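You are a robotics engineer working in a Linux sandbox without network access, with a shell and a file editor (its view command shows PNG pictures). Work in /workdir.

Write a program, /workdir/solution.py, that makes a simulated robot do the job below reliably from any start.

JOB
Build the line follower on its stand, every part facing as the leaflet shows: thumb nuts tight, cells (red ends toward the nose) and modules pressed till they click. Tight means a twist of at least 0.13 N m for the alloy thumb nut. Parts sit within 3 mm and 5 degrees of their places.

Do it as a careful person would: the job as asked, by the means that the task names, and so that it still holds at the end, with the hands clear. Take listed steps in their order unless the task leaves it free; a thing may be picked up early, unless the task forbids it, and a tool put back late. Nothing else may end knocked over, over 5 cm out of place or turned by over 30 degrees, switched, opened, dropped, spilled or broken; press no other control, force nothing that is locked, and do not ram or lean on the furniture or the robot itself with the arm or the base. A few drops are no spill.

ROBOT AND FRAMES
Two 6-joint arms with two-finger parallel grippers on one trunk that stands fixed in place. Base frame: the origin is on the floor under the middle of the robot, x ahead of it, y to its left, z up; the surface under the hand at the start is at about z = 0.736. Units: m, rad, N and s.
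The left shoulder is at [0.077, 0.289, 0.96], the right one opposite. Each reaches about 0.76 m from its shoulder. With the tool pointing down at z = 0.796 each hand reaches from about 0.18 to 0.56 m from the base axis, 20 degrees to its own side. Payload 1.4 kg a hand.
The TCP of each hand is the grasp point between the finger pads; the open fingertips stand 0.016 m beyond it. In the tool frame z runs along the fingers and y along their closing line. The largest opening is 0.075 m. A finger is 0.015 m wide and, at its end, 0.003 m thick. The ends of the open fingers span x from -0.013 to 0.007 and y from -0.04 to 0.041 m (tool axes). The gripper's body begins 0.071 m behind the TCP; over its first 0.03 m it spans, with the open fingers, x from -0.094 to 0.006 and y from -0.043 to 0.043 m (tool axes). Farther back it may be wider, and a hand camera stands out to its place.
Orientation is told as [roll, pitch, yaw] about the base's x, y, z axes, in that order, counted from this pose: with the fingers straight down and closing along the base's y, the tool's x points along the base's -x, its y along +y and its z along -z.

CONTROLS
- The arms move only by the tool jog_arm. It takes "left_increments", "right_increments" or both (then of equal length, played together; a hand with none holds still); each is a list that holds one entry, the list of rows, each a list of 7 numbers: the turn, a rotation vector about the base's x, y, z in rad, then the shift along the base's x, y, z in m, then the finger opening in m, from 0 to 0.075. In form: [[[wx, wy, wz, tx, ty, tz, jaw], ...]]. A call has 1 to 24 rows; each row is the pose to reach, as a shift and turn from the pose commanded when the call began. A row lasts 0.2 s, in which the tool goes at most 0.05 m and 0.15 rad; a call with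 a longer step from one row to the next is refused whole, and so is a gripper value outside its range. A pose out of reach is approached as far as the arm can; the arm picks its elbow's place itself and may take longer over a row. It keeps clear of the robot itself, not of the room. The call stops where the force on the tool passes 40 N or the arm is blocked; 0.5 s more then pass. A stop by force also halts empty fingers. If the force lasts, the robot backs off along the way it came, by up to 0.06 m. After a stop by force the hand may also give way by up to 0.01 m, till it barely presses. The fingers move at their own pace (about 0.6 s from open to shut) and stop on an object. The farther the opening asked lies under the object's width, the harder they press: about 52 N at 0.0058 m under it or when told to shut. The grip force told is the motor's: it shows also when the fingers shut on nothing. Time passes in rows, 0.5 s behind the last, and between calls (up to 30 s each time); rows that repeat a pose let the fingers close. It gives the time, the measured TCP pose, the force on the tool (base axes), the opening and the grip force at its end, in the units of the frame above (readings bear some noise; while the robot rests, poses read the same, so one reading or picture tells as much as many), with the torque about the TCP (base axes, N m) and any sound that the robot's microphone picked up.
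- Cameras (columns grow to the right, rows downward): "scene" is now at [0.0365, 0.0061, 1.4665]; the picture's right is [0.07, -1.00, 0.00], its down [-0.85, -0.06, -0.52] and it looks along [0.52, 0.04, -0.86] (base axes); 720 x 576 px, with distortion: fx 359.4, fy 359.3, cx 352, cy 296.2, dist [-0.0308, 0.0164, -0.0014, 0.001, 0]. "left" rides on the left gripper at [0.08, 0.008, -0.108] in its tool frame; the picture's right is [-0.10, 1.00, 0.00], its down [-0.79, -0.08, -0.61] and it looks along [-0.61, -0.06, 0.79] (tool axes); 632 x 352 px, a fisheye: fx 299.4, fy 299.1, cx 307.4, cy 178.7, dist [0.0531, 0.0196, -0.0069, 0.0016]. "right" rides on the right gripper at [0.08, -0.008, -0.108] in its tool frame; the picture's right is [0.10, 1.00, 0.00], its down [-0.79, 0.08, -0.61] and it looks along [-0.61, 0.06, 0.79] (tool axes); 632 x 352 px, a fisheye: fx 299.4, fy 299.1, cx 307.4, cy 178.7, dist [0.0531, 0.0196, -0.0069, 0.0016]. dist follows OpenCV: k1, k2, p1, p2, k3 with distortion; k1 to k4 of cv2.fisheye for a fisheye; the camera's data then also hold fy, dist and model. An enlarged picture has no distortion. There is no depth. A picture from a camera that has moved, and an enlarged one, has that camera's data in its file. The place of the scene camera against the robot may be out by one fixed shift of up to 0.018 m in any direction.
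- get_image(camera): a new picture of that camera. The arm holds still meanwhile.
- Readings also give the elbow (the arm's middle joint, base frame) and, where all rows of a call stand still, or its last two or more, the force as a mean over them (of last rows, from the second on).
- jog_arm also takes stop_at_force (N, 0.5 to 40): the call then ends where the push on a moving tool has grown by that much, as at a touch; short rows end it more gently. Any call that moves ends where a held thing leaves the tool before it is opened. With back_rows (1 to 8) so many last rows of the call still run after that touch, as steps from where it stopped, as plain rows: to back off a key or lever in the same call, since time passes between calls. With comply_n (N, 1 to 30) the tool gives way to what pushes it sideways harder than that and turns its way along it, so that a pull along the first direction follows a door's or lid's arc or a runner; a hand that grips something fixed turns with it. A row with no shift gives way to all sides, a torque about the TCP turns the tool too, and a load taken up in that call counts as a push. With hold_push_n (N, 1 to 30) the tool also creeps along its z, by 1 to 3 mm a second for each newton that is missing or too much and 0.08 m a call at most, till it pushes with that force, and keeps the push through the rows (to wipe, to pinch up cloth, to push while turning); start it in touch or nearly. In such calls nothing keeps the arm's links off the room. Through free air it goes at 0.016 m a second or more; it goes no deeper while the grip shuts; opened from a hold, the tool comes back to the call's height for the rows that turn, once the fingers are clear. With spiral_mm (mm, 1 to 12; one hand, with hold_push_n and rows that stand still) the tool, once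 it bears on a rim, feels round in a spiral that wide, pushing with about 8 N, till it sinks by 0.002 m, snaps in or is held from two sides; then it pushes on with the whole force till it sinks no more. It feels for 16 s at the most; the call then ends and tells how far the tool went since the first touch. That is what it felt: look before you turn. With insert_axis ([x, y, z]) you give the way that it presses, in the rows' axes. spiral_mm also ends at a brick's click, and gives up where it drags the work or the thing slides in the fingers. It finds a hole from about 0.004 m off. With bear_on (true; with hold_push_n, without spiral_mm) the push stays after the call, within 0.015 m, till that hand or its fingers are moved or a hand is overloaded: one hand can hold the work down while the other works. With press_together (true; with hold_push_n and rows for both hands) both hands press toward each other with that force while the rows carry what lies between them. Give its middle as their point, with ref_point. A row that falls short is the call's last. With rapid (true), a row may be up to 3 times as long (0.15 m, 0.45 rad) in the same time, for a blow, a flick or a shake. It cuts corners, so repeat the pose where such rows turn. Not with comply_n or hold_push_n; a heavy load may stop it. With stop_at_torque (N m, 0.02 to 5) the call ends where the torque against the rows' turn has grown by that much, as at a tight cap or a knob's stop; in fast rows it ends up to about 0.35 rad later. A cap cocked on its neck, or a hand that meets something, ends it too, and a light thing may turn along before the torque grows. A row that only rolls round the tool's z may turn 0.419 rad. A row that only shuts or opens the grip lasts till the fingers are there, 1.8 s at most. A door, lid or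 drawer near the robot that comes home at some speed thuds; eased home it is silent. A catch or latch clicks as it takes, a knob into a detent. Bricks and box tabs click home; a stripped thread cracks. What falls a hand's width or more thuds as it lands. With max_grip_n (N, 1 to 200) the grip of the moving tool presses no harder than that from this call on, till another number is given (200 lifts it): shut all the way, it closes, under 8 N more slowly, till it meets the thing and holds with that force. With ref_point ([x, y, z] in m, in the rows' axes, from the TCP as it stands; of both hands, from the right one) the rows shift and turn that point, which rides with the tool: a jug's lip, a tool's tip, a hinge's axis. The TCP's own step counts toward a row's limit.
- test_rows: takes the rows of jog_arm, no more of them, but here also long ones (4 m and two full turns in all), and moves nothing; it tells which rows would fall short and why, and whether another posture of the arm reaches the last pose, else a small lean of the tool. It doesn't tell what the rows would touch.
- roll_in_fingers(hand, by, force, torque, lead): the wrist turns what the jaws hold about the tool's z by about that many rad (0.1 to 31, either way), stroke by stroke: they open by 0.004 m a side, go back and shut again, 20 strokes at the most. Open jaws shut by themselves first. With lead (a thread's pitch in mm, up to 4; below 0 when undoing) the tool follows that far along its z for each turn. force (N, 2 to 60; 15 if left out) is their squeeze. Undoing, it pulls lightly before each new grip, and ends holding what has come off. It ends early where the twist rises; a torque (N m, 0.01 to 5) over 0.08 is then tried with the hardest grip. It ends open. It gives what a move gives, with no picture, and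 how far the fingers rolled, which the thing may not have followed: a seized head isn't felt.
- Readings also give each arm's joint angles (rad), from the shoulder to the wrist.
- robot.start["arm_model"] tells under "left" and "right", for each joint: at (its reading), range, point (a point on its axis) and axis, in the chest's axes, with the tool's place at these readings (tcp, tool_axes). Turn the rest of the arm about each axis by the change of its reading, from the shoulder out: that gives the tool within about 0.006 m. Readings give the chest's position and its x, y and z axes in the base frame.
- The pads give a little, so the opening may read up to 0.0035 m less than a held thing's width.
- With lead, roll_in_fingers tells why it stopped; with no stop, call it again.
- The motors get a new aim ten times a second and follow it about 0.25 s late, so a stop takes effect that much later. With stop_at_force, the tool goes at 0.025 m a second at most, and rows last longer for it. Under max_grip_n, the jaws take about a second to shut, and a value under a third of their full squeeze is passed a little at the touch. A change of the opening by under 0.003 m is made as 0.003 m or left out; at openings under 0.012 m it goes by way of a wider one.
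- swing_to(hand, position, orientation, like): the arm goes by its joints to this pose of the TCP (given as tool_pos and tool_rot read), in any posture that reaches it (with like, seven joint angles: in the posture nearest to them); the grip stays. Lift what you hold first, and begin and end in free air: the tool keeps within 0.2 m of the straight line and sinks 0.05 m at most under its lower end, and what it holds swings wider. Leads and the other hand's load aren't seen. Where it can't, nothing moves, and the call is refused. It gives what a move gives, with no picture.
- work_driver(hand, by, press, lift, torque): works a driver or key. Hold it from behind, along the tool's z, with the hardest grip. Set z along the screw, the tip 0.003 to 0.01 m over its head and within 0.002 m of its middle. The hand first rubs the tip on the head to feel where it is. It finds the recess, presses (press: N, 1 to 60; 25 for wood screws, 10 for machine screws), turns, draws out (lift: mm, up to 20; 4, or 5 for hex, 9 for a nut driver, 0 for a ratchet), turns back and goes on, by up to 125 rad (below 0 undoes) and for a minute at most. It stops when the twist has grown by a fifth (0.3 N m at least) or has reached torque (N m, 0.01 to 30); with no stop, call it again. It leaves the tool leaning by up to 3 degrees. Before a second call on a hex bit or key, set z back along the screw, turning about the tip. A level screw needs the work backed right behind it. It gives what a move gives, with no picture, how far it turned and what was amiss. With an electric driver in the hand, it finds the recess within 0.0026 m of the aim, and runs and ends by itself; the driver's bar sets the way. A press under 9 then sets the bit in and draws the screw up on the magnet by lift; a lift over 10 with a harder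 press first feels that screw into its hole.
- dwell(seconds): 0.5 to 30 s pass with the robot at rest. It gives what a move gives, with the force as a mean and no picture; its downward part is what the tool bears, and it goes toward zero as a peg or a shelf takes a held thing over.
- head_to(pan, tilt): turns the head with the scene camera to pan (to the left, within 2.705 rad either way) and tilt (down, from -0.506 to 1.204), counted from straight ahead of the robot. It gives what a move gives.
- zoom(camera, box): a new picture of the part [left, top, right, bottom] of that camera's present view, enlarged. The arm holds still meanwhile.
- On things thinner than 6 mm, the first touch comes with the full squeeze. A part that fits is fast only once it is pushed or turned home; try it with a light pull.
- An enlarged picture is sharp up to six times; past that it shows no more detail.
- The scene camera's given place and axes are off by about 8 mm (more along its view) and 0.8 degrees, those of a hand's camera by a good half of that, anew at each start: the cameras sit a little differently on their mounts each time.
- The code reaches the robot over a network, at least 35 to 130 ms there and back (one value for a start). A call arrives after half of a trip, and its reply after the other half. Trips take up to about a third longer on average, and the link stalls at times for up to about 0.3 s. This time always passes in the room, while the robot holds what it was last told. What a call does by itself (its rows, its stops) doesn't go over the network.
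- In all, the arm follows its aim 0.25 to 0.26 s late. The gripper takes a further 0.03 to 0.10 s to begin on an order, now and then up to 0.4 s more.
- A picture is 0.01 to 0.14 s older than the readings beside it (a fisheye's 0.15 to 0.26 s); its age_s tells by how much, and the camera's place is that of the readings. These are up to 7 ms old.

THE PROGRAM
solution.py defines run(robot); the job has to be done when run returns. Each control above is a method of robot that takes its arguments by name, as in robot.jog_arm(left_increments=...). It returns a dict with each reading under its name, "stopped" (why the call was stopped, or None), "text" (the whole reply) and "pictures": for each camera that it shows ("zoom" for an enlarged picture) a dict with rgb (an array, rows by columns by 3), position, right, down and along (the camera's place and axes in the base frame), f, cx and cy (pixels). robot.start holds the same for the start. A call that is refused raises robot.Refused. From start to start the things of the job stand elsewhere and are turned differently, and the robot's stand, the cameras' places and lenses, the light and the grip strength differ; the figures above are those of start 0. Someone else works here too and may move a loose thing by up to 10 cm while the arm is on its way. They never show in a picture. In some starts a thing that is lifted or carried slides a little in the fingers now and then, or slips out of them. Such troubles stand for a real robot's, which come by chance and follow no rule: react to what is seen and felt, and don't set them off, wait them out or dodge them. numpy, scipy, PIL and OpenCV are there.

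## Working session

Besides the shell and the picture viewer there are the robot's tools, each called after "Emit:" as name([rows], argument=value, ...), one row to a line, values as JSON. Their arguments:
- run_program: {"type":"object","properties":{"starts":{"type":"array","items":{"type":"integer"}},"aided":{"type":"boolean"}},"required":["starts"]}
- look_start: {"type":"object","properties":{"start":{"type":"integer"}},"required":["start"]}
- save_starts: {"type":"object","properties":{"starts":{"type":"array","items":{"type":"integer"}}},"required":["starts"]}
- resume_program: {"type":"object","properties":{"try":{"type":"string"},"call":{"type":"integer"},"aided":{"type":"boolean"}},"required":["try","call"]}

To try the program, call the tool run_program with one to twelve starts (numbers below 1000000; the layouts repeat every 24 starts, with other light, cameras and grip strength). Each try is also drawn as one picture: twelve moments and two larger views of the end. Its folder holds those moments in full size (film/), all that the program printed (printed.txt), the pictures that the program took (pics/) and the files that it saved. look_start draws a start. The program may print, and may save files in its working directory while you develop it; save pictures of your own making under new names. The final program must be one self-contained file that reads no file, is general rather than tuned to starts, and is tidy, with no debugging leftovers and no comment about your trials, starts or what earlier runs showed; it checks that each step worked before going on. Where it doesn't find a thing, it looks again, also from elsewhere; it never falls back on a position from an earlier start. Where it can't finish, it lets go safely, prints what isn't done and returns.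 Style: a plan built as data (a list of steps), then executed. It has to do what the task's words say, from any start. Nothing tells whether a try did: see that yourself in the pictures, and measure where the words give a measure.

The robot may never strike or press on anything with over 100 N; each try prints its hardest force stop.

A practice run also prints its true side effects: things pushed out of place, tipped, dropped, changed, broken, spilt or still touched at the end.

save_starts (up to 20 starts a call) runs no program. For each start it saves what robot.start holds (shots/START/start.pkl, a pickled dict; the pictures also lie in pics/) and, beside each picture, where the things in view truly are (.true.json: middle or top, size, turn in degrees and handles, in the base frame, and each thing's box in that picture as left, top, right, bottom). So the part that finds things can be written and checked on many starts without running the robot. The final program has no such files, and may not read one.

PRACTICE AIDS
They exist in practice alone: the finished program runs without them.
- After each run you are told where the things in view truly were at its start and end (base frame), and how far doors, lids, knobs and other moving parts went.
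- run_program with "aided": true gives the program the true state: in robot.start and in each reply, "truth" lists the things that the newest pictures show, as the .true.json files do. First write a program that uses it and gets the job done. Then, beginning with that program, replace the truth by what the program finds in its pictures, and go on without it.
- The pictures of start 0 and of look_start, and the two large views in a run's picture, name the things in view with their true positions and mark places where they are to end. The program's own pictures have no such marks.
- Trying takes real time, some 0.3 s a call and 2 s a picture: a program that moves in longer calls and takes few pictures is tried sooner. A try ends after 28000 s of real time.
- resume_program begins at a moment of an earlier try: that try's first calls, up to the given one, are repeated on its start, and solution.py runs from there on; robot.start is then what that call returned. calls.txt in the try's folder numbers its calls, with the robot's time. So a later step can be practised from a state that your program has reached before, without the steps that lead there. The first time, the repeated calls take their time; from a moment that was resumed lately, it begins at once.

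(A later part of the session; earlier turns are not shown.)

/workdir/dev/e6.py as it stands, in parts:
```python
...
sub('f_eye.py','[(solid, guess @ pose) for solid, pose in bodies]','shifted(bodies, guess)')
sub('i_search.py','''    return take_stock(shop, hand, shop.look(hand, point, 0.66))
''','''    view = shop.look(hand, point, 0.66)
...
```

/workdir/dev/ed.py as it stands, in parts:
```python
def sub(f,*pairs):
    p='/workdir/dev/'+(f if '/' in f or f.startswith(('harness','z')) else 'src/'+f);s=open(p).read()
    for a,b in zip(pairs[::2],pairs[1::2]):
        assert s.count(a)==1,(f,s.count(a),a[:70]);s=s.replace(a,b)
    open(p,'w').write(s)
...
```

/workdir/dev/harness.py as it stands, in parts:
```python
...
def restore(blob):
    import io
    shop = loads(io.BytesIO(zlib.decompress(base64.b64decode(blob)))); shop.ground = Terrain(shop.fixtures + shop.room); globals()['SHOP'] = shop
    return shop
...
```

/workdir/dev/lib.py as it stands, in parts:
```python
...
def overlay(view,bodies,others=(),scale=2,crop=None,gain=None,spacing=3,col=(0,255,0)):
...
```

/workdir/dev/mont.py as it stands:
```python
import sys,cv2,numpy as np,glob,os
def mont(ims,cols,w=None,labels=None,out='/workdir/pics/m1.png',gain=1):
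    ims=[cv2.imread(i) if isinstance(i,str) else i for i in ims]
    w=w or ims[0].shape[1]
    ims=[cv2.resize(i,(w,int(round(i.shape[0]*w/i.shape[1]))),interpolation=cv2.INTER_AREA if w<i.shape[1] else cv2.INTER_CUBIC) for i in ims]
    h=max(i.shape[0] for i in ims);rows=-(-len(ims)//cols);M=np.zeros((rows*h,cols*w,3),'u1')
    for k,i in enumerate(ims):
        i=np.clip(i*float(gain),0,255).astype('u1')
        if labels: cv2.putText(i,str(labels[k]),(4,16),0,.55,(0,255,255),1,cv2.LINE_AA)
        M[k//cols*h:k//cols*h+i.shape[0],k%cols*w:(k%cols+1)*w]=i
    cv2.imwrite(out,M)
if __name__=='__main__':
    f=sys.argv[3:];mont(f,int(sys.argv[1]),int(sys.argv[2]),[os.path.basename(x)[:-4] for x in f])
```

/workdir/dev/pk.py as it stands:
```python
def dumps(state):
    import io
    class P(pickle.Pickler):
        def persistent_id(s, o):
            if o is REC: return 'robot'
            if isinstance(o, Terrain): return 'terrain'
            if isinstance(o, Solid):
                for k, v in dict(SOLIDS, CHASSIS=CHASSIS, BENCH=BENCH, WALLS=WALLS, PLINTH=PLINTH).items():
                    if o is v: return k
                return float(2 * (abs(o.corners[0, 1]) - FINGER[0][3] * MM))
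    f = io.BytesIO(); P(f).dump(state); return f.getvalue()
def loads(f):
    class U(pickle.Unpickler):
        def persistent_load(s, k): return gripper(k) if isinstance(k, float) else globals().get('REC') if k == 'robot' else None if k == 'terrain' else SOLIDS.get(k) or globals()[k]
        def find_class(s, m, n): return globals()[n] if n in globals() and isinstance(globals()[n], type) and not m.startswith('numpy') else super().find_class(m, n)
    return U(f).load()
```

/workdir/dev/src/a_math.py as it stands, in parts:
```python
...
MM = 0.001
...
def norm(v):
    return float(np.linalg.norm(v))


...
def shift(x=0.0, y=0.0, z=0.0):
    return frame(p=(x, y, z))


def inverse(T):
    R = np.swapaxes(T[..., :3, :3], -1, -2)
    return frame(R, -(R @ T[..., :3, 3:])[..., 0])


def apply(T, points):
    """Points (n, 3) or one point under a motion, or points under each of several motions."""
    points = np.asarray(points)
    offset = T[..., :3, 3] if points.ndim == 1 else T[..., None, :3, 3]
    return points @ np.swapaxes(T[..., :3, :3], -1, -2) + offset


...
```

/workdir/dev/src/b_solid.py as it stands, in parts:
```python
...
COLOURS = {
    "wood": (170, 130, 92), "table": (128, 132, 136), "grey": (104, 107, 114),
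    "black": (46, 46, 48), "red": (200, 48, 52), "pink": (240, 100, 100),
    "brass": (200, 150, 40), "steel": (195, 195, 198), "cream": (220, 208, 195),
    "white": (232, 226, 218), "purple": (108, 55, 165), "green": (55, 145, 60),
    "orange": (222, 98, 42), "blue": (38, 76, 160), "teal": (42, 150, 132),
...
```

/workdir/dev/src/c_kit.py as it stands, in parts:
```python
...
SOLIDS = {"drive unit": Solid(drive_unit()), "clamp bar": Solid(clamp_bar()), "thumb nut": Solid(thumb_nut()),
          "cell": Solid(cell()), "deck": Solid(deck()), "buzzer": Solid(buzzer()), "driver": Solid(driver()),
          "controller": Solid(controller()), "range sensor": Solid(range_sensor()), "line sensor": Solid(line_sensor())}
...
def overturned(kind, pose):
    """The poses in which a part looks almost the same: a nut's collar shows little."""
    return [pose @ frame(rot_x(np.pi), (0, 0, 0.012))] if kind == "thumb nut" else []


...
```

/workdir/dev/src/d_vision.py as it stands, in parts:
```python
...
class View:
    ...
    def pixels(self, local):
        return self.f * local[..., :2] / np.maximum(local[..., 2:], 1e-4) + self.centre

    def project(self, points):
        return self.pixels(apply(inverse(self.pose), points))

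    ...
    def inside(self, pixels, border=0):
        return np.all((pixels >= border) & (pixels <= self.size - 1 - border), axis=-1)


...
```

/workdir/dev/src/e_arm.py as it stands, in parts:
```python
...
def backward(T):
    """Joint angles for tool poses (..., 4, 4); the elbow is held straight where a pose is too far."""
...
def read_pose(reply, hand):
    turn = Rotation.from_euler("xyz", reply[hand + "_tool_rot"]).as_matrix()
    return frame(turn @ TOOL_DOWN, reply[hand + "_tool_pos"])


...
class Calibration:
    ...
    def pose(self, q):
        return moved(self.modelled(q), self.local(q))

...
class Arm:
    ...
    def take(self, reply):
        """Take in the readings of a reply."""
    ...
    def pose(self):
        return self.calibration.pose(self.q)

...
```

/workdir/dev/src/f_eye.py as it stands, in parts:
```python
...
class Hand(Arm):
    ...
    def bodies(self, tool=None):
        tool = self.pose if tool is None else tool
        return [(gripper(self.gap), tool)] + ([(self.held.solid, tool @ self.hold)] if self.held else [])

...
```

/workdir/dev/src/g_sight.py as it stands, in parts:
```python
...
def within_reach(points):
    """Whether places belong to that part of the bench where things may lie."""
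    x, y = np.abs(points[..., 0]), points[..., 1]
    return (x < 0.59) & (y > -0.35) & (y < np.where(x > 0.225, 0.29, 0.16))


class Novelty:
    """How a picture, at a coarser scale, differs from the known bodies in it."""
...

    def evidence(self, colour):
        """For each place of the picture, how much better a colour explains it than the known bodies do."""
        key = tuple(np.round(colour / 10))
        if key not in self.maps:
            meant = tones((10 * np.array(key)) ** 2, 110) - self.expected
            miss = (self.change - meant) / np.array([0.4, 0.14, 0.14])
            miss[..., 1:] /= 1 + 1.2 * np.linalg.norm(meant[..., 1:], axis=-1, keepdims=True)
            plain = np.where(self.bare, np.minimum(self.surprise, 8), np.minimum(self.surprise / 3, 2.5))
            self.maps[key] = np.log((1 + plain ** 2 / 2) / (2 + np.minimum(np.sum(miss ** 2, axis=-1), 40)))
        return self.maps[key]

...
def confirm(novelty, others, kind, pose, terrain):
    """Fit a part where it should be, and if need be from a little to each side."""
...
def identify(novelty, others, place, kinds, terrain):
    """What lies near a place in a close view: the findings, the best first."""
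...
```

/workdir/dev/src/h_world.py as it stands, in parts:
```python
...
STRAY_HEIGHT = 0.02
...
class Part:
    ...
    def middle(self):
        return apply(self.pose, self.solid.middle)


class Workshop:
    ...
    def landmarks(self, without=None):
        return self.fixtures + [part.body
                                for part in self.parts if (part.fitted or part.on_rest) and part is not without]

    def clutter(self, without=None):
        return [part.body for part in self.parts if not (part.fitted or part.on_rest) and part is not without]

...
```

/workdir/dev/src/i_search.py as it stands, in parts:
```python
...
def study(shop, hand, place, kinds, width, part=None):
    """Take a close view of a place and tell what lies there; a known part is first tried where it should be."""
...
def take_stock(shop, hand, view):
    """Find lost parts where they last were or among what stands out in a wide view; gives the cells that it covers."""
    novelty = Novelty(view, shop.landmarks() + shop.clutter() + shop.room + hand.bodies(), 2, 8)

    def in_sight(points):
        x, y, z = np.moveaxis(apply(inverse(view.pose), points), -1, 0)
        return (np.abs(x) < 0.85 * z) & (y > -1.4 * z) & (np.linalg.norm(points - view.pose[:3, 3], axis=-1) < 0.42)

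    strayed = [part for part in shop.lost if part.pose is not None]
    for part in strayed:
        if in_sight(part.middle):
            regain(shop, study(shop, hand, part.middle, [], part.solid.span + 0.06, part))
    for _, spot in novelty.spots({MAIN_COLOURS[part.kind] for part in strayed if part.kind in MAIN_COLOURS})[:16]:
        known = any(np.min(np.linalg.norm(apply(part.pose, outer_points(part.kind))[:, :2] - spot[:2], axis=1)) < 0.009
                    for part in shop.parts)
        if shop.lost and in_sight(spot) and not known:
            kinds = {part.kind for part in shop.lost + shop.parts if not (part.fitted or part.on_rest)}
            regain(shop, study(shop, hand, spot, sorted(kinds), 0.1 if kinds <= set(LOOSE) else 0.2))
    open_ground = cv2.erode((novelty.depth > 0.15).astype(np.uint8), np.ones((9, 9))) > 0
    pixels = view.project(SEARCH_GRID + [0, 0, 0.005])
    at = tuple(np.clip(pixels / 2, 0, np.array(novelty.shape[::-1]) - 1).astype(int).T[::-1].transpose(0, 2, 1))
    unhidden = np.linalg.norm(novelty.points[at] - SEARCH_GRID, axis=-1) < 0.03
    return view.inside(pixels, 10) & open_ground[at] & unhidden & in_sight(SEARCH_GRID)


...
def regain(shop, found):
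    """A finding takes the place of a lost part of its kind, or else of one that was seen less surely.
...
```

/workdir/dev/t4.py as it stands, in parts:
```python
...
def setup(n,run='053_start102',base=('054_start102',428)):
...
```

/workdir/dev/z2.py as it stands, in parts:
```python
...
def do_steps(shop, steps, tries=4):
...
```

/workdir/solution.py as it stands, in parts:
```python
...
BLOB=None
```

View /workdir/pics/m1.png

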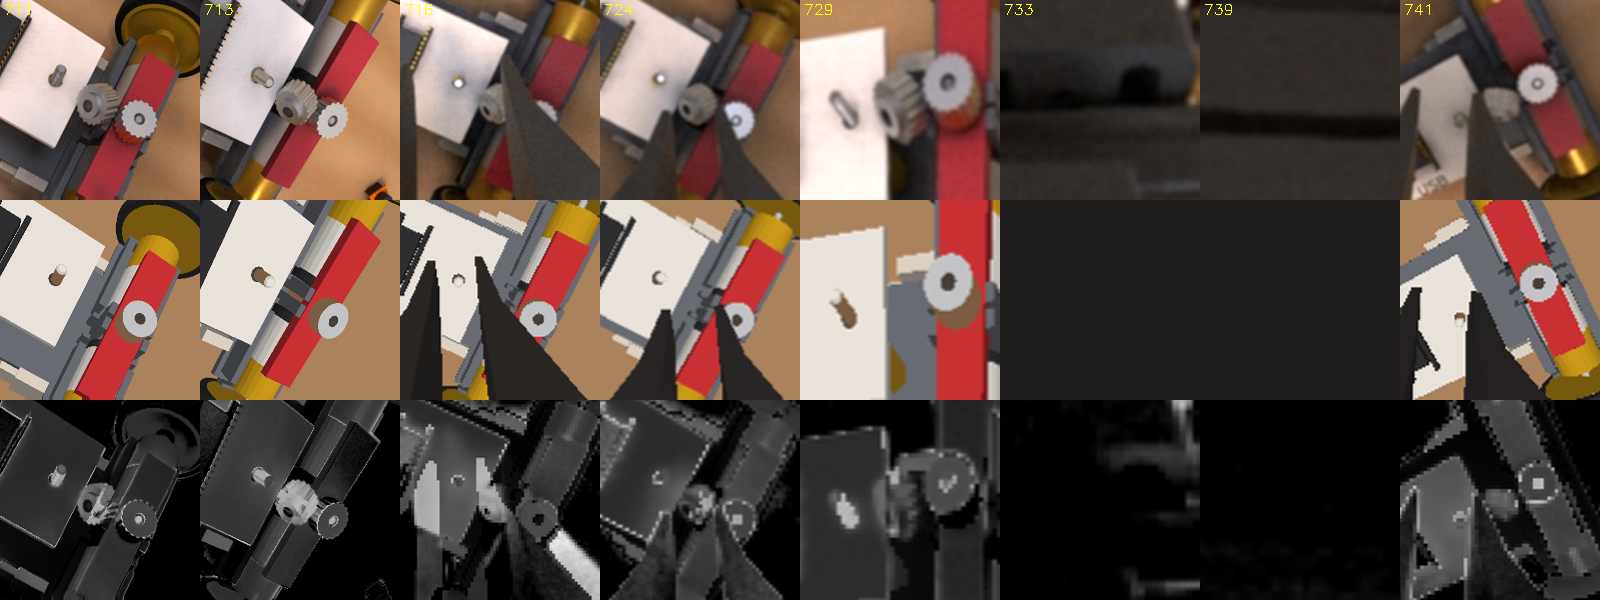

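```bash
cd /workdir/dev; cat > t5.py <<'E'
from t4 import *
import lib
ims=[]
for n in map(int,sys.argv[1:]):
    shop,hand,view,m=setup(n); lib.say=lambda *a,**k:None
    for place in (np.array([.072,0,.071]),np.array([.094,0,.062])):
        t=time.time()
        others=shop.landmarks()+shop.clutter()+hand.bodies()
        scale=max(2,round(view.f*MM/norm(place-view.pose[:3,3])))
        nov,terrain=Novelty(view,others,scale,15),shop.terrain()
        F=identify(nov,others,place,['thumb nut'],terrain)
        for f in F[:2]:
            F+=[confirm(nov,others,f.kind,pose,terrain) for pose in overturned(f.kind,f.pose)]
        F.sort(key=lambda f:-f.worth)
        print(n,place[0],round(time.time()-t,1))
        for f in F[:3]: print('   ',(apply(f.pose,SOLIDS[f.kind].middle)/MM).round(0),f.pose[:3,2].round(2),round(f.match,2),int(f.evidence),int(f.area),round(f.shown,2),f.sound)
        at=view.project(np.array([.094,0,.062]));h=int(view.f*.03/norm(view.pose[:3,3]-[.094,0,.062]))
        o=overlay(view,[(SOLIDS['thumb nut'],F[0].pose)],others,2)
        ims.append(cv2.resize(cv2.getRectSubPix(o,(4*h,4*h),tuple(map(float,2*at))),(260,260),interpolation=cv2.INTER_CUBIC))
cv2.imwrite('/workdir/pics/m1.png',np.vstack([np.hstack(ims[::2]),np.hstack(ims[1::2])]))
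E
python t5.py 711 713 724 729 725 730
```

```text
711 0.072 0.8
    [95. -2. 60.] [-0.46  0.52  0.72] 0.65 -122 258 1.0 False
    [95. -2. 61.] [-0.61  0.13 -0.78] 0.65 -153 282 1.0 False
    [93. -1. 59.] [ 0.59 -0.02  0.81] 0.63 -154 283 1.0 False
711 0.094 0.9
    [95. -1. 58.] [-0.61  0.09  0.79] 0.71 -155 285 1.0 False
    [95. -2. 61.] [-0.72  0.55  0.42] 0.61 -117 220 1.0 False
    [92. -4. 62.] [0.61 0.58 0.54] 0.6 -78 210 1.0 False
713 0.072 0.7
    [93. -3. 62.] [ 0.54  0.71 -0.46] 0.94 52 286 1.0 True
    [93. -3. 62.] [ 0.54  0.7  -0.47] 0.93 45 286 1.0 True
    [94. -1. 61.] [-0.54 -0.7   0.47] 0.86 44 287 1.0 True
713 0.094 0.9
    [93. -3. 62.] [ 0.54  0.71 -0.46] 0.93 46 286 1.0 True
    [94. -1. 61.] [-0.55 -0.7   0.45] 0.83 38 286 1.0 True
    [96. -2. 60.] [-0.93  0.13  0.34] 0.69 47 300 1.0 False
724 0.072 0.3
    [75. -5. 65.] [-0.01 -0.   -1.  ] 0.42 -186 240 1.0 False
    [69. -6. 74.] [ 0.   -0.01  1.  ] 0.31 -201 249 1.0 False
724 0.094 0.7
    [111.  -2.  76.] [0.76 0.62 0.16] 0.85 -74 146 0.74 True
    [112.  -2.  76.] [0.6  0.79 0.12] 0.83 -74 160 0.78 True
    [112.  -0.  76.] [-0.59 -0.8  -0.12] 0.81 -59 151 0.75 True
729 0.072 0.8
    [89. -6. 65.] [-0.33 -0.51 -0.79] 0.62 -297 342 1.0 False
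    [82. -6. 68.] [ 0.79  0.61 -0.04] 0.6 -261 272 1.0 False
    [85. -6. 65.] [0.36 0.48 0.8 ] 0.58 -295 341 1.0 False
729 0.094 0.4
    [104.  -1.  73.] [-0.01 -0.   -1.  ] 0.56 -490 379 1.0 False
    [76. 59.  6.] [0.01 0.   1.  ] 0.27 -293 169 0.44 False
725 0.072 0.9
    [93. -3. 62.] [ 0.53  0.7  -0.47] 0.84 -43 258 0.98 True
    [95. -1. 62.] [-0.91 -0.04 -0.41] 0.6 -52 222 0.99 False
    [94. -1. 62.] [-0.63 -0.63  0.45] 0.59 -60 260 0.99 False
725 0.094 1.1
    [94. -2. 59.] [-0.58  0.21  0.79] 0.55 -94 279 0.99 False
    [95. -2. 58.] [-0.58  0.22  0.78] 0.54 -92 277 0.98 False
    [93. -1. 60.] [ 0.58 -0.21 -0.78] 0.52 -86 274 0.98 False
730 0.072 1.0
    [83. -6. 68.] [ 0.81  0.12 -0.58] 0.45 -285 292 1.0 False
    [85.  1. 63.] [ 0.12 -0.03  0.99] 0.39 -443 390 1.0 False
    [83. -3. 66.] [-0.04 -0.01 -1.  ] 0.37 -466 379 1.0 False
730 0.094 1.2
    [93. -3. 62.] [ 0.53  0.72 -0.44] 0.92 -121 361 1.0 True
    [95. -1. 61.] [-0.51 -0.73  0.46] 0.89 -155 360 1.0 True
    [95. -2. 63.] [ 0.82  0.56 -0.1 ] 0.74 -126 280 1.0 False
```

View /workdir/pics/m1.png

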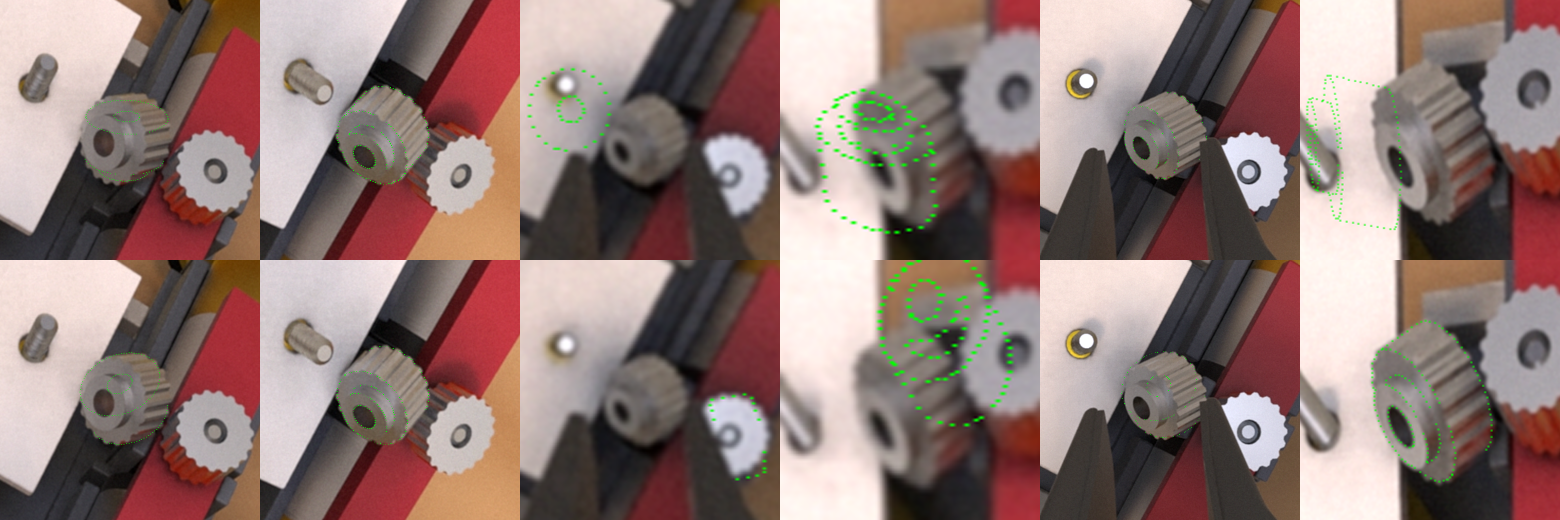

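```bash
cd /workdir/dev; cat > t6.py <<'E'
from t4 import *
import lib
def glints(self, shade, sigma, floor):
    raised = (self.points[..., 2] > 0.02) & (self.depth > 0.15) & within_reach(self.points)
    metal = cv2.GaussianBlur(np.where(raised, self.evidence(shade * np.array(COLOURS["steel"])), -1).clip(floor), (0, 0), sigma)
    peaks = raised & (metal == cv2.dilate(metal, np.ones((9, 9)))) & (metal > floor+.01)
    return self.points[peaks][np.argsort(-metal[peaks])], self.pixels[peaks][np.argsort(-metal[peaks])]
for n in map(int,sys.argv[1:]):
    try: shop,hand,view,m=setup(n)
    except Exception as e: continue
    P=np.array([.093,-.003,.062]); at=view.project(P)
    if not view.inside(at[None],20)[0] or m<.55: continue
    nov=Novelty(view,shop.landmarks()+shop.clutter()+shop.room+hand.bodies(),2,8)
    if nov.depth[int(at[1]/2)-3:int(at[1]/2)+4,int(at[0]/2)-3:int(at[0]/2)+4].min()<.15: continue
    o=[]
    for shade in (.5,.65,.8):
      for floor in (-1,-.5):
        pts,px=glints(nov,shade,1.7,floor)
        d=np.linalg.norm(px-at,axis=1)*nov.depth[int(at[1]/2),int(at[0]/2)]/view.f
        o.append(int(np.argmax(d<.012)) if (d<.012).any() else -1)
    print(n,hand.hand,round(norm(view.pose[:3,3]-P),2),o)
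E
python t6.py 724 729 733 739 741 747 750 755 758 763 769 773 778 783 787 790 792 796 800 807 809 813 817 819 822 828 832 837 841 845 848 851 853 857 861 867 873 875 877 880
```

```text
724 left 0.21 [1, 1, 1, 1, 1, 1]
729 left 0.28 [9, 20, 6, 20, 17, 23]
750 left 0.67 [0, 1, 0, 0, 0, 0]
758 right 0.21 [0, 1, 2, 3, 7, 7]
773 right 0.17 [0, 0, 0, 0, 1, 1]
796 left 0.28 [10, 17, 8, 17, 12, 21]
809 right 0.33 [4, 13, 9, 13, -1, 13]
817 left 0.66 [0, 0, 0, 0, 0, 0]
819 left 0.18 [0, 0, 0, 0, 0, 0]
832 left 0.33 [1, 1, 0, 0, 0, 0]
845 right 0.17 [-1, -1, 0, 0, 0, 1]
848 right 0.21 [5, 10, 4, 16, 12, 21]
853 right 0.21 [0, 0, 0, 0, 0, 0]
857 right 0.27 [0, 0, 0, 1, 2, 2]
```

```bash
cd /workdir/dev; python - <<'E'
from ed import sub
sub('g_sight.py','''    def evidence(self, colour):
''','''    def glints(self):
        """The places on top of other things that look most like bare metal, the likeliest first."""
        raised = (self.points[..., 2] > 0.02) & (self.depth > 0.15) & within_reach(self.points)
        metal = np.where(raised, self.evidence(0.6 * np.array(COLOURS["steel"])).clip(-1), -1)
        metal = cv2.GaussianBlur(metal, (0, 0), 1.7)
        peaks = raised & (metal == cv2.dilate(metal, np.ones((9, 9))))
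        return self.points[peaks][np.argsort(-metal[peaks])]

    def evidence(self, colour):
''')
sub('i_search.py','''    open_ground = cv2.erode(''','''    for spot in novelty.glints()[:3]:
        fallen = [part for part in strayed if part in shop.lost and part.middle[2] > STRAY_HEIGHT]
        if in_sight(spot) and any(part.kind == "thumb nut" for part in fallen):
            regain(shop, study(shop, hand, spot, ["thumb nut"], 0.1))
    open_ground = cv2.erode(''')
E
cat build.py; cat z3.py; grep -n "def checkpoint" -A8 z2.py; ls ../runs/054_start102/cp*
```

```text
import sys,glob,base64,zlib,os,re
s='\n\n'.join(open(f).read().rstrip()+'\n' for f in sorted(glob.glob('/workdir/dev/src/*.py')))
args=sys.argv[1:]
if args:
    s=s.replace('\ndef run(robot):','\ndef real_run(robot):')
    s+=open('/workdir/dev/harness.py').read();first=0;blob=None
    for a in args:
        if a.endswith('.pkl'):
            first=int(re.search(r'cp_(\d+)_',a).group(1));blob=base64.b64encode(zlib.compress(open(a,'rb').read())).decode();print('resume',a.split('/')[-2],first)
        else: s+='\n'+open('/workdir/dev/'+a).read()
    s+=f'\nFIRST_CALL={first}\nBLOB={blob!r}\n'
if not args: s=''.join(l for l in s.splitlines(True) if not l.rstrip().endswith('#D'))
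open('/workdir/solution.py','w').write(s);compile(s,'solution.py','exec')
def experiment(robot):
    shop = begin(robot)
    do_steps(shop, [i for i, step in enumerate(PLAN) if not fitted_in(shop, step)])
../runs/054_start102/cp_0037_ready.pkl
../runs/054_start102/cp_0053_cleared.pkl
../runs/054_start102/cp_0063_held.pkl
../runs/054_start102/cp_0081_after0.pkl
../runs/054_start102/cp_0090_held.pkl
../runs/054_start102/cp_0110_after1.pkl
../runs/054_start102/cp_0119_held.pkl
../runs/054_start102/cp_0134_after2.pkl
../runs/054_start102/cp_0144_held.pkl
../runs/054_start102/cp_0223_after3.pkl
../runs/054_start102/cp_0241_held.pkl
../runs/054_start102/cp_0264_after4.pkl
../runs/054_start102/cp_0280_held.pkl
../runs/054_start102/cp_0298_after5.pkl
../runs/054_start102/cp_0311_held.pkl
../runs/054_start102/cp_0324_after6.pkl
../runs/054_start102/cp_0333_held.pkl
../runs/054_start102/cp_0426_after7.pkl
../runs/054_start102/cp_0433_held.pkl
../runs/054_start102/cp_0507_after8.pkl
../runs/054_start102/cp_0534_held.pkl
../runs/054_start102/cp_0550_after9.pkl
../runs/054_start102/cp_0579_held.pkl
../runs/054_start102/cp_0593_after10.pkl
../runs/054_start102/cp_0620_held.pkl
../runs/054_start102/cp_0635_after11.pkl
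../runs/054_start102/cp_0660_held.pkl
../runs/054_start102/cp_0676_after12.pkl
../runs/054_start102/cp_0683_held.pkl
../runs/054_start102/cp_0694_after13.pkl
../runs/054_start102/cp_0719_held.pkl
../runs/054_start102/cp_0736_after14.pkl
```

```bash
cd /workdir/dev; cat z2.py | head -60; grep -n "BLOB" -A14 harness.py | head -50
```

```text
def truth_report(shop, true, kinds=None):
    o = []
    for t in REC.truth:
        k = KINDS[t['name']]
        c = apply(inverse(true), np.array(t['centre'])) / MM
        if (kinds is None or k in kinds) and abs(c[0]) < 150 and abs(c[1]) < 80: o.append(f"{k[:5]} {np.round(c, 1)} y{t['yaw'] - np.degrees(np.arctan2(true[1, 0], true[0, 0])):.0f} t{t.get('tilt')}")
    say('TRUTH', *o)
def do_steps(shop, steps, tries=4):
    globals()['TRIES'] = tries
    fails = 0
    for i in steps:
        step = PLAN[i]; t0 = REC.t; c0 = REC.calls
        say('=== STEP', i, step.name)
        if attempt(shop, partial(carry_out, step=step)):
            print('FAILED at step', i); fails += 1
            if i in (0, 1, 2, 6) or fails > 2 or attempt(shop, recover): break
        if getattr(shop, 'true', None) is not None: truth_report(shop, shop.true, [step.kind, 'chassis'])
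        say('done', i, round(REC.t - t0), 's', REC.calls - c0, 'calls')
        checkpoint(f'after{i}', shop)
    attempt(shop, stand_clear)
def begin(robot):
    globals()['TRIES'] = 3
    if BLOB:
        shop = restore(BLOB)
        have = [p.kind for p in shop.parts + shop.lost + [h.held for h in shop.hands if h.held]]
        shop.lost += [Part(k, None) for k in set(LOOSE) for _ in range(LOOSE.count(k) - have.count(k))]
        if any(h.held for h in shop.hands): recover(shop)
        search(shop)
        return shop
    true = true_board(robot.start['truth']) if any(t['name'] == 'clamp bar' for t in robot.start.get('truth', [])) and any(t['name'] == 'upper deck' for t in robot.start['truth']) else None
    shop = Workshop(robot); shop.true = true
    assert not (attempt(shop, learn_mounts) or attempt(shop, find_parts))
    say('PARTS', *[f'{p.kind[:4]} {np.round(p.middle / MM)}' for p in shop.parts[4:]], 'LOST', *[p.kind for p in shop.lost])
    checkpoint('ready', shop)
    attempt(shop, bring_forward)
    checkpoint('cleared', shop)
    return shop
```

```bash
cd /workdir/dev; grep -n "def restore" -A14 harness.py; cat > z7.py <<'E'
def experiment(robot):
    shop = restore(BLOB)
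    for h in shop.hands:
        h.q = h.aim = h.motors = backward(inverse(h.stand) @ read_pose(robot.start, h.hand)); h.take(robot.start); h.jaw = h.gap
    shop.working = None
    for p in list(shop.parts):
        if p.kind == 'thumb nut' and not p.fitted: p.pose, p.on_chassis = shift(.072, 0, .068), True
    do_steps(shop, [8], 8)
E
python build.py z2.py z7.py ../runs/054_start102/cp_0426_after7.pkl
```

```text
52:def restore(blob):
53-    import io
54-    shop = loads(io.BytesIO(zlib.decompress(base64.b64decode(blob)))); shop.ground = Terrain(shop.fixtures + shop.room); globals()['SHOP'] = shop
55-    return shop
56-def run(robot):
57-    global REC
58-    REC = Rec(robot); REC.calls = FIRST_CALL
59-    import sys, types
60-    me = sys.modules.setdefault(__name__, types.ModuleType(__name__))
61-    for k, v in list(globals().items()):
62-        if isinstance(v, type) and not hasattr(me, k): setattr(me, k, v)
63-    t0 = time.time()
64-    try: experiment(REC)
65-    except Exception: print(traceback.format_exc()[-1200:]); LOG.write(traceback.format_exc())
66-    print('calls', REC.calls, 'sim', round(REC.t), 'real', round(time.time() - t0))
resume 054_start102 426
```

Emit:
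resume_program(try="053_start102", call=656, aided=true)

```text
start 102: the program ran to its end; ended at 1378 s after 88 calls; force stops 0; side effects: none; picture: runs/055_start102/film.png
truly, at the start (base frame, m): drive unit middle [0.523, 0.401, 0.782], turned -85.0 degrees; drive unit middle [0.532, 0.301, 0.782], turned -85.0 degrees; clamp bar middle [0.479, 0.474, 0.764], turned -85.0 degrees; upper deck middle [0.621, -0.181, 0.766], turned -85.0 degrees; lithium cell middle [0.402, 0.137, 0.758], turned 81.0 degrees; line sensor middle [0.474, -0.114, 0.756], turned 27.0 degrees; lithium cell middle [0.61, 0.29, 0.758], turned 107.0 degrees; line sensor middle [0.398, -0.135, 0.744], turned -136.0 degrees; alloy thumb nut middle [0.65, -0.039, 0.755], turned -162.0 degrees; alloy thumb nut middle [0.377, -0.009, 0.743], turned -70.0 degrees; alloy thumb nut middle [0.444, -0.034, 0.755], turned -1.0 degrees; controller board middle [0.487, -0.351, 0.756], turned -112.0 degrees; driver module middle [0.534, -0.251, 0.758], turned 23.0 degrees; buzzer module middle [0.521, -0.166, 0.759], turned -117.0 degrees; range sensor middle [0.465, -0.221, 0.757], turned 144.0 degrees; robot chassis middle [0.533, 0.083, 0.787], turned -85.0 degrees
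truly, at the end (base frame, m): drive unit middle [0.584, -0.027, 0.786], turned 95.0 degrees; drive unit middle [0.502, -0.034, 0.785], turned -85.0 degrees; clamp bar middle [0.543, -0.031, 0.801], turned 94.0 degrees; upper deck middle [0.534, 0.071, 0.808], turned -85.0 degrees; lithium cell middle [0.551, 0.073, 0.784], turned -85.0 degrees; line sensor middle [0.474, -0.114, 0.756], turned 27.0 degrees; lithium cell middle [0.516, 0.07, 0.784], turned -85.0 degrees; line sensor middle [0.398, -0.135, 0.744], turned -136.0 degrees; alloy thumb nut middle [0.543, -0.03, 0.81], turned -38.0 degrees; alloy thumb nut middle [0.529, 0.131, 0.812], turned 52.0 degrees; alloy thumb nut middle [0.333, -0.109, 0.746], turned -167.0 degrees; controller board middle [0.487, -0.351, 0.756], turned -112.0 degrees; driver module middle [0.534, -0.251, 0.758], turned 23.0 degrees; buzzer module middle [0.521, -0.165, 0.759], turned -117.0 degrees; range sensor middle [0.465, -0.221, 0.757], turned 144.0 degrees
TROUBLE the thumb nut is no longer where it was
TROUBLE the fingers have missed the thumb nut
TROUBLE the fingers have missed the thumb nut
TROUBLE the thumb nut is no longer where it was
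TROUBLE the thumb nut is no longer where it was
TROUBLE the thumb nut is no longer where it was
TROUBLE the thumb nut is no longer where it was
TROUBLE the thumb nut is no longer where it was
FAILED at step 8
calls 514 sim 1378 real 221
```

```bash
cd /workdir/dev; ./L 055 210 | grep -v -E " look |nudge|travel" | head -70
```

```text
[426 1199s] === STEP 8 rear nut on the deck
[426 1199s] start thumb nut 5.36 left width 17.8 33.8 skew 0.0 along [-0.25 0.43 -0.87] tip [-1.68 2.92 3.67] 1
[430 1202s] located thumb nut 0.23 [-0.26 0.05 -0. 0.18 1.24 -0.16]
[431 1202s] study [72. 0. 74.] [('thum', 0, -186, 248, 0.22), ('thum', 0, -186, 248, 0.22), ('thum', 0, -182, 244, 0.11), ('thum', 179, -201, 237, 0.21)]
[432 1202s] study [72. 0. 74.] [('thum', 0, -177, 242, 0.22), ('thum', 0, -177, 242, 0.22), ('thum', 178, -199, 238, 0.2)]
[433 1202s] study [-34.14 45.87 7.] [('thum', 177, -453, 334, 0.22), ('thum', 4, -465, 334, 0.19), ('thum', 177, -453, 334, 0.22)]
[434 1202s] study [87.57 50.03 7.] [('thum', 83, -159, 192, 0.51), ('thum', 96, -133, 192, 0.46), ('thum', 4, -291, 279, 0.32), ('thum', 95, -149, 191, 0.31)]
[435 1202s] study [-39.53 2.24 62.86] [('thum', 72, -67, 221, 0.47), ('thum', 72, -67, 221, 0.47), ('thum', 114, -90, 250, 0.43), ('thum', 66, -64, 223, 0.39)]
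[436 1202s] study [40.53 -7.18 63.] [('thum', 78, -29, 179, 0.66), ('thum', 78, -29, 179, 0.66), ('thum', 102, -32, 188, 0.59), ('thum', 77, -43, 224, 0.57)]
[437 1202s] study [10.43 4.21 63.] [('thum', 82, -131, 229, 0.67), ('thum', 98, -98, 205, 0.59), ('thum', 92, -99, 238, 0.57), ('thum', 89, -106, 199, 0.54)]
[437 1202s] TROUBLE the thumb nut is no longer where it was
[440 1212s] study [72. 0. 74.] [('thum', 2, -426, 380, 0.26), ('thum', 2, -426, 380, 0.26), ('thum', 172, -421, 367, 0.27)]
[441 1212s] study [-41.35 -5.07 64.74] [('thum', 45, -60, 337, 0.64), ('thum', 45, -60, 337, 0.64), ('thum', 66, -102, 311, 0.56), ('thum', 85, -126, 322, 0.55)]
[442 1212s] study [71.7 -2.48 63.04] [('thum', 141, -306, 337, 0.34), ('thum', 37, -267, 338, 0.34), ('thum', 39, -305, 353, 0.29), ('thum', 41, -245, 324, 0.28)]
[443 1212s] study [-47.94 -0.07 69.02] [('thum', 38, -149, 406, 0.78), ('thum', 38, -149, 406, 0.78)]
[443 1212s] start thumb nut 5.48 left width 17.8 33.8 skew 0.0 along [0.05 0.02 -1.] tip [3.45 -1.99 4.31] 1
[446 1222s] study [-41.71 -6.55 76.39] [('thum', 6, -230, 277, 0.73), ('thum', 33, -115, 247, 0.63), ('thum', 6, -230, 277, 0.73), ('thum', 37, -118, 261, 0.59)]
[446 1222s] found off by [-2.96 -3.31 0.67 -3.2 1.81 0.94]
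[447 1226s] at grip [-0.83 0.09 -0.02 -1.54 -2.01 -3.63]
[451 1231s] settled [0.19 0.16 -0.74 0.91 -0.69 -0.2] [-0.83 -4.02 -1.85]
[452 1232s] gripped 0.0 of 17.8 45.3
[452 1232s] TROUBLE the fingers have missed the thumb nut
[453 1234s] start thumb nut 5.63 left width 17.8 33.8 skew 0.0 along [0.22 0.28 -0.93] tip [3.98 -0. 4.31] 1
[456 1236s] study [-44.21 -5.38 77.24] [('thum', 6, -212, 274, 0.7), ('thum', 33, -131, 260, 0.56), ('thum', 6, -212, 274, 0.7), ('thum', 31, -129, 250, 0.58)]
[456 1236s] found off by [-5.59 2.63 3.38 -0.15 0.44 0.22]
[457 1240s] at grip [-0.11 -0.19 0.15 -1.1 -1.32 -1.24]
[458 1241s] settled [0.28 -0.72 0.05 0.61 0.32 0.16] [0.34 1.68 0.02]
[459 1242s] gripped 0.0 of 17.8 45.4
[459 1242s] TROUBLE the fingers have missed the thumb nut
[460 1244s] start thumb nut 6.07 left width 17.8 33.8 skew 0.0 along [-0.03 0.09 -1.] tip [1.58 -0.42 5.17] 1
[463 1248s] study [-45.1 -6.07 77.13] [('thum', 10, -222, 280, 0.6), ('thum', 29, -241, 259, 0.21), ('thum', 10, -222, 280, 0.6), ('thum', 66, -86, 196, 0.47)]
[464 1248s] study [-45.1 -6.07 77.13] [('thum', 150, -230, 263, 0.28), ('thum', 30, -243, 258, 0.2), ('thum', 150, -230, 263, 0.28)]
[465 1248s] study [72.93 74.77 7.] [('thum', 179, -9999, 0, 1.0), ('thum', 0, -9999, 0, 0.0), ('thum', 179, -9999, 0, 1.0)]
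[466 1248s] study [-44.33 154.46 7.] [('thum', 179, -500, 394, 0.06), ('thum', 0, -429, 406, 0.0), ('thum', 179, -500, 394, 0.06)]
[467 1248s] study [-56.38 3.29 62.62] [('thum', 29, -157, 264, 0.53), ('thum', 29, -157, 264, 0.53), ('thum', 99, -91, 189, 0.4), ('thum', 89, -132, 204, 0.4)]
[468 1248s] study [-30.15 -0.37 57.] [('thum', 123, -84, 100, 0.71), ('thum', 51, -82, 99, 0.42), ('thum', 43, -111, 114, 0.34), ('thum', 116, -139, 193, 0.27)]
[469 1248s] study [-4.62 -1.62 57.] [('thum', 80, 0, 4, 1.0), ('thum', 80, 0, 4, 1.0), ('thum', 89, -2, 1, 1.0), ('thum', 89, 0, 2, 1.0)]
[469 1248s] TROUBLE the thumb nut is no longer where it was
[472 1257s] study [-45.1 -6.07 77.13] [('thum', 142, -229, 351, 0.37), ('thum', 37, -175, 349, 0.25), ('thum', 142, -229, 351, 0.37)]
[473 1257s] study [92.88 -54.19 7.] [('thum', 116, -121, 207, 0.55), ('thum', 57, -71, 197, 0.5), ('thum', 67, -99, 219, 0.49), ('thum', 11, -94, 290, 0.36)]
[474 1257s] study [105.15 3.12 54.78] [('thum', 117, 73, 318, 0.85), ('thum', 63, 63, 321, 0.76), ('thum', 117, 73, 318, 0.85)]
[474 1257s] start thumb nut 4.74 right width 17.8 27.8 skew -16.0 along [-0.07 0.47 -0.88] tip [3.67 2.12 7.83] 43
[479 1285s] study [93.29 -2.68 61.35] [('thum', 118, -10, 263, 0.88), ('thum', 118, -10, 263, 0.88), ('thum', 60, -38, 263, 0.81), ('thum', 63, -12, 266, 0.79)]
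[479 1285s] found off by [-0.17 -0.04 1.64 -0.24 -0.16 0.21]
[480 1288s] at grip [-0.11 -0. 0.3 -1.49 -0.84 -3.55]
[481 1290s] settled [0.36 -0.38 0.49 -0.97 0.87 -0.52] [-3.59 3.66 -2.06]
[482 1291s] gripped 15.7 of 17.8 56.9
[484 1292s] held 0.86 [-0.05 1.46 -0.03 -1.53 -0.06 -0.09]
[484 1292s] stop 15.16 False [170. -210. -0.84] tilt 90.0 along [-0.71 -0.18 -0.68] 33.8
[486 1298s] held 0.96 [0.04 -1.16 0.02 0.32 0.04 0.07]
[487 1300s] put down [-0.63 -0.22 -0.12 1. -2.92 0.92] [0.9 -3.35 4.16]
[489 1303s] start thumb nut 8.1 left width 17.8 33.8 skew 0.0 along [0.77 0.02 -0.64] tip [0.94 0.54 5.26] 43
[494 1312s] study [171. -212.91 -3.28] [('thum', 43, 482, 284, 0.09), ('thum', 90, -69, 273, 0.64), ('thum', 43, 482, 284, 0.09), ('thum', 43, 467, 278, 0.07)]
[495 1312s] study [171. -212.91 -3.28] [('thum', 90, -64, 274, 0.6), ('thum', 90, -64, 274, 0.6), ('thum', 90, -63, 266, 0.41)]
[495 1312s] TROUBLE the thumb nut is no longer where it was
[496 1315s] start thumb nut 8.47 left width 17.8 33.8 skew 0.0 along [0.75 0.17 -0.64] tip [1.05 0.28 5.26] 43
[499 1331s] study [166.92 -216.59 -3.42] [('thum', 43, 492, 284, 0.12), ('thum', 90, -25, 275, 0.6), ('thum', 43, 492, 284, 0.12), ('thum', 43, 496, 286, 0.07)]
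[500 1331s] study [166.92 -216.59 -3.42] [('thum', 90, -23, 275, 0.55), ('thum', 90, -23, 275, 0.55), ('thum', 89, -25, 266, 0.43)]
[500 1331s] TROUBLE the thumb nut is no longer where it was
[501 1334s] start thumb nut 8.94 left width 17.8 33.8 skew 0.0 along [0.76 -0.14 -0.64] tip [0.94 0.54 5.26] 43
[504 1349s] study [164.61 -218.72 -3.32] [('thum', 43, 457, 285, 0.08), ('thum', 90, -93, 273, 0.64), ('thum', 43, 457, 285, 0.08), ('thum', 43, 442, 277, 0.08)]
[505 1349s] study [164.61 -218.72 -3.32] [('thum', 90, -91, 276, 0.56), ('thum', 90, -91, 276, 0.56), ('thum', 89, -97, 265, 0.42)]
[505 1349s] TROUBLE the thumb nut is no longer where it was
[506 1352s] start thumb nut 10.18 left width 17.8 33.8 skew 0.0 along [0.75 0.18 -0.64] tip [1.05 0.28 5.26] 43
[509 1369s] study [169.3 -218.27 -3.38] [('thum', 43, 500, 283, 0.11), ('thum', 90, -20, 275, 0.6), ('thum', 43, 500, 283, 0.11), ('thum', 43, 486, 282, 0.11)]
[510 1369s] study [169.3 -218.27 -3.38] [('thum', 90, -29, 276, 0.55), ('thum', 90, -29, 276, 0.55), ('thum', 89, -30, 268, 0.43)]
[510 1369s] TROUBLE the thumb nut is no longer where it was
[511 1372s] TRUTH thumb [114. 0.3 60.5] y47 t0 thumb [-47.6 0.3 62.5] y137 t0 chass [0.6 0.1 37.5] y0 t0
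[511 1372s] done 8 173 s 85 calls
```

```bash
cd /workdir/dev; ./C 055 110 443_study 446_study 494_study 497_study 2>&1 | tail -3; ./L 055 200 | grep -E "^\[(43[89]|44[0-6]|49[0-8]) " | grep -v study | cut -c1-150
```

```text
    shop,hand,p=loads(open(f'{folder(run)}/v{call:04d}.pkl','rb'));p['rgb']=cv2.imdecode(p['rgb'],1)[:,:,::-1].copy();return shop,hand,p
                      ~~~~^^^^^^^^^^^^^^^^^^^^^^^^^^^^^^^^^^^^^^^
FileNotFoundError: [Errno 2] No such file or directory: '/workdir/runs/055_start102/v0497.pkl'
[438 1212s] travel left 6 to [99.71 -148.25 159.13] miss [-0.13 -0.03 -0.06 1.85 -1.8 0.08] None
[439 1212s] look 0.76 919 [-0.16 0.12 -0.04 -0.7 0.1 -0.48]
[443 1212s] start thumb nut 5.48 left width 17.8 33.8 skew 0.0 along [0.05 0.02 -1.] tip [3.45 -1.99 4.31] 1
[444 1222s] travel left 18 to [-43.55 -8.84 118.05] miss [-0.27 -0.21 0.27 -2.03 0.31 -0.49] None
[445 1222s] look 0.81 980 [-0.01 0. -0.05 -0.51 -0.32 0.08]
[446 1222s] found off by [-2.96 -3.31 0.67 -3.2 1.81 0.94]
[490 1307s] travel right 13 to [405.76 -340.04 333.99] miss [-0.37 -0.16 -0.18 -0.34 -3.03 1.25] None
[492 1312s] travel left 19 to [159.21 -210.12 33.33] miss [0.18 0.03 0.03 0.3 -0.78 -2.26] None
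[493 1312s] look 0.97 102 [0. 0. 0. 0. 0. 0.]
[495 1312s] TROUBLE the thumb nut is no longer where it was
[496 1315s] start thumb nut 8.47 left width 17.8 33.8 skew 0.0 along [0.75 0.17 -0.64] tip [1.05 0.28 5.26] 43
[497 1331s] travel left 6 to [155.76 -224.31 34.28] miss [-0.19 -0.36 -0.16 -0.26 -1.4 -1.17] None
[498 1331s] look 0.98 108 [0. 0. 0. 0. 0. 0.]
```

```bash
cd /workdir/dev; ./C 055 110 443_study 494_study 499_study 2>&1 | tail -3
```

```text
(no output)
```

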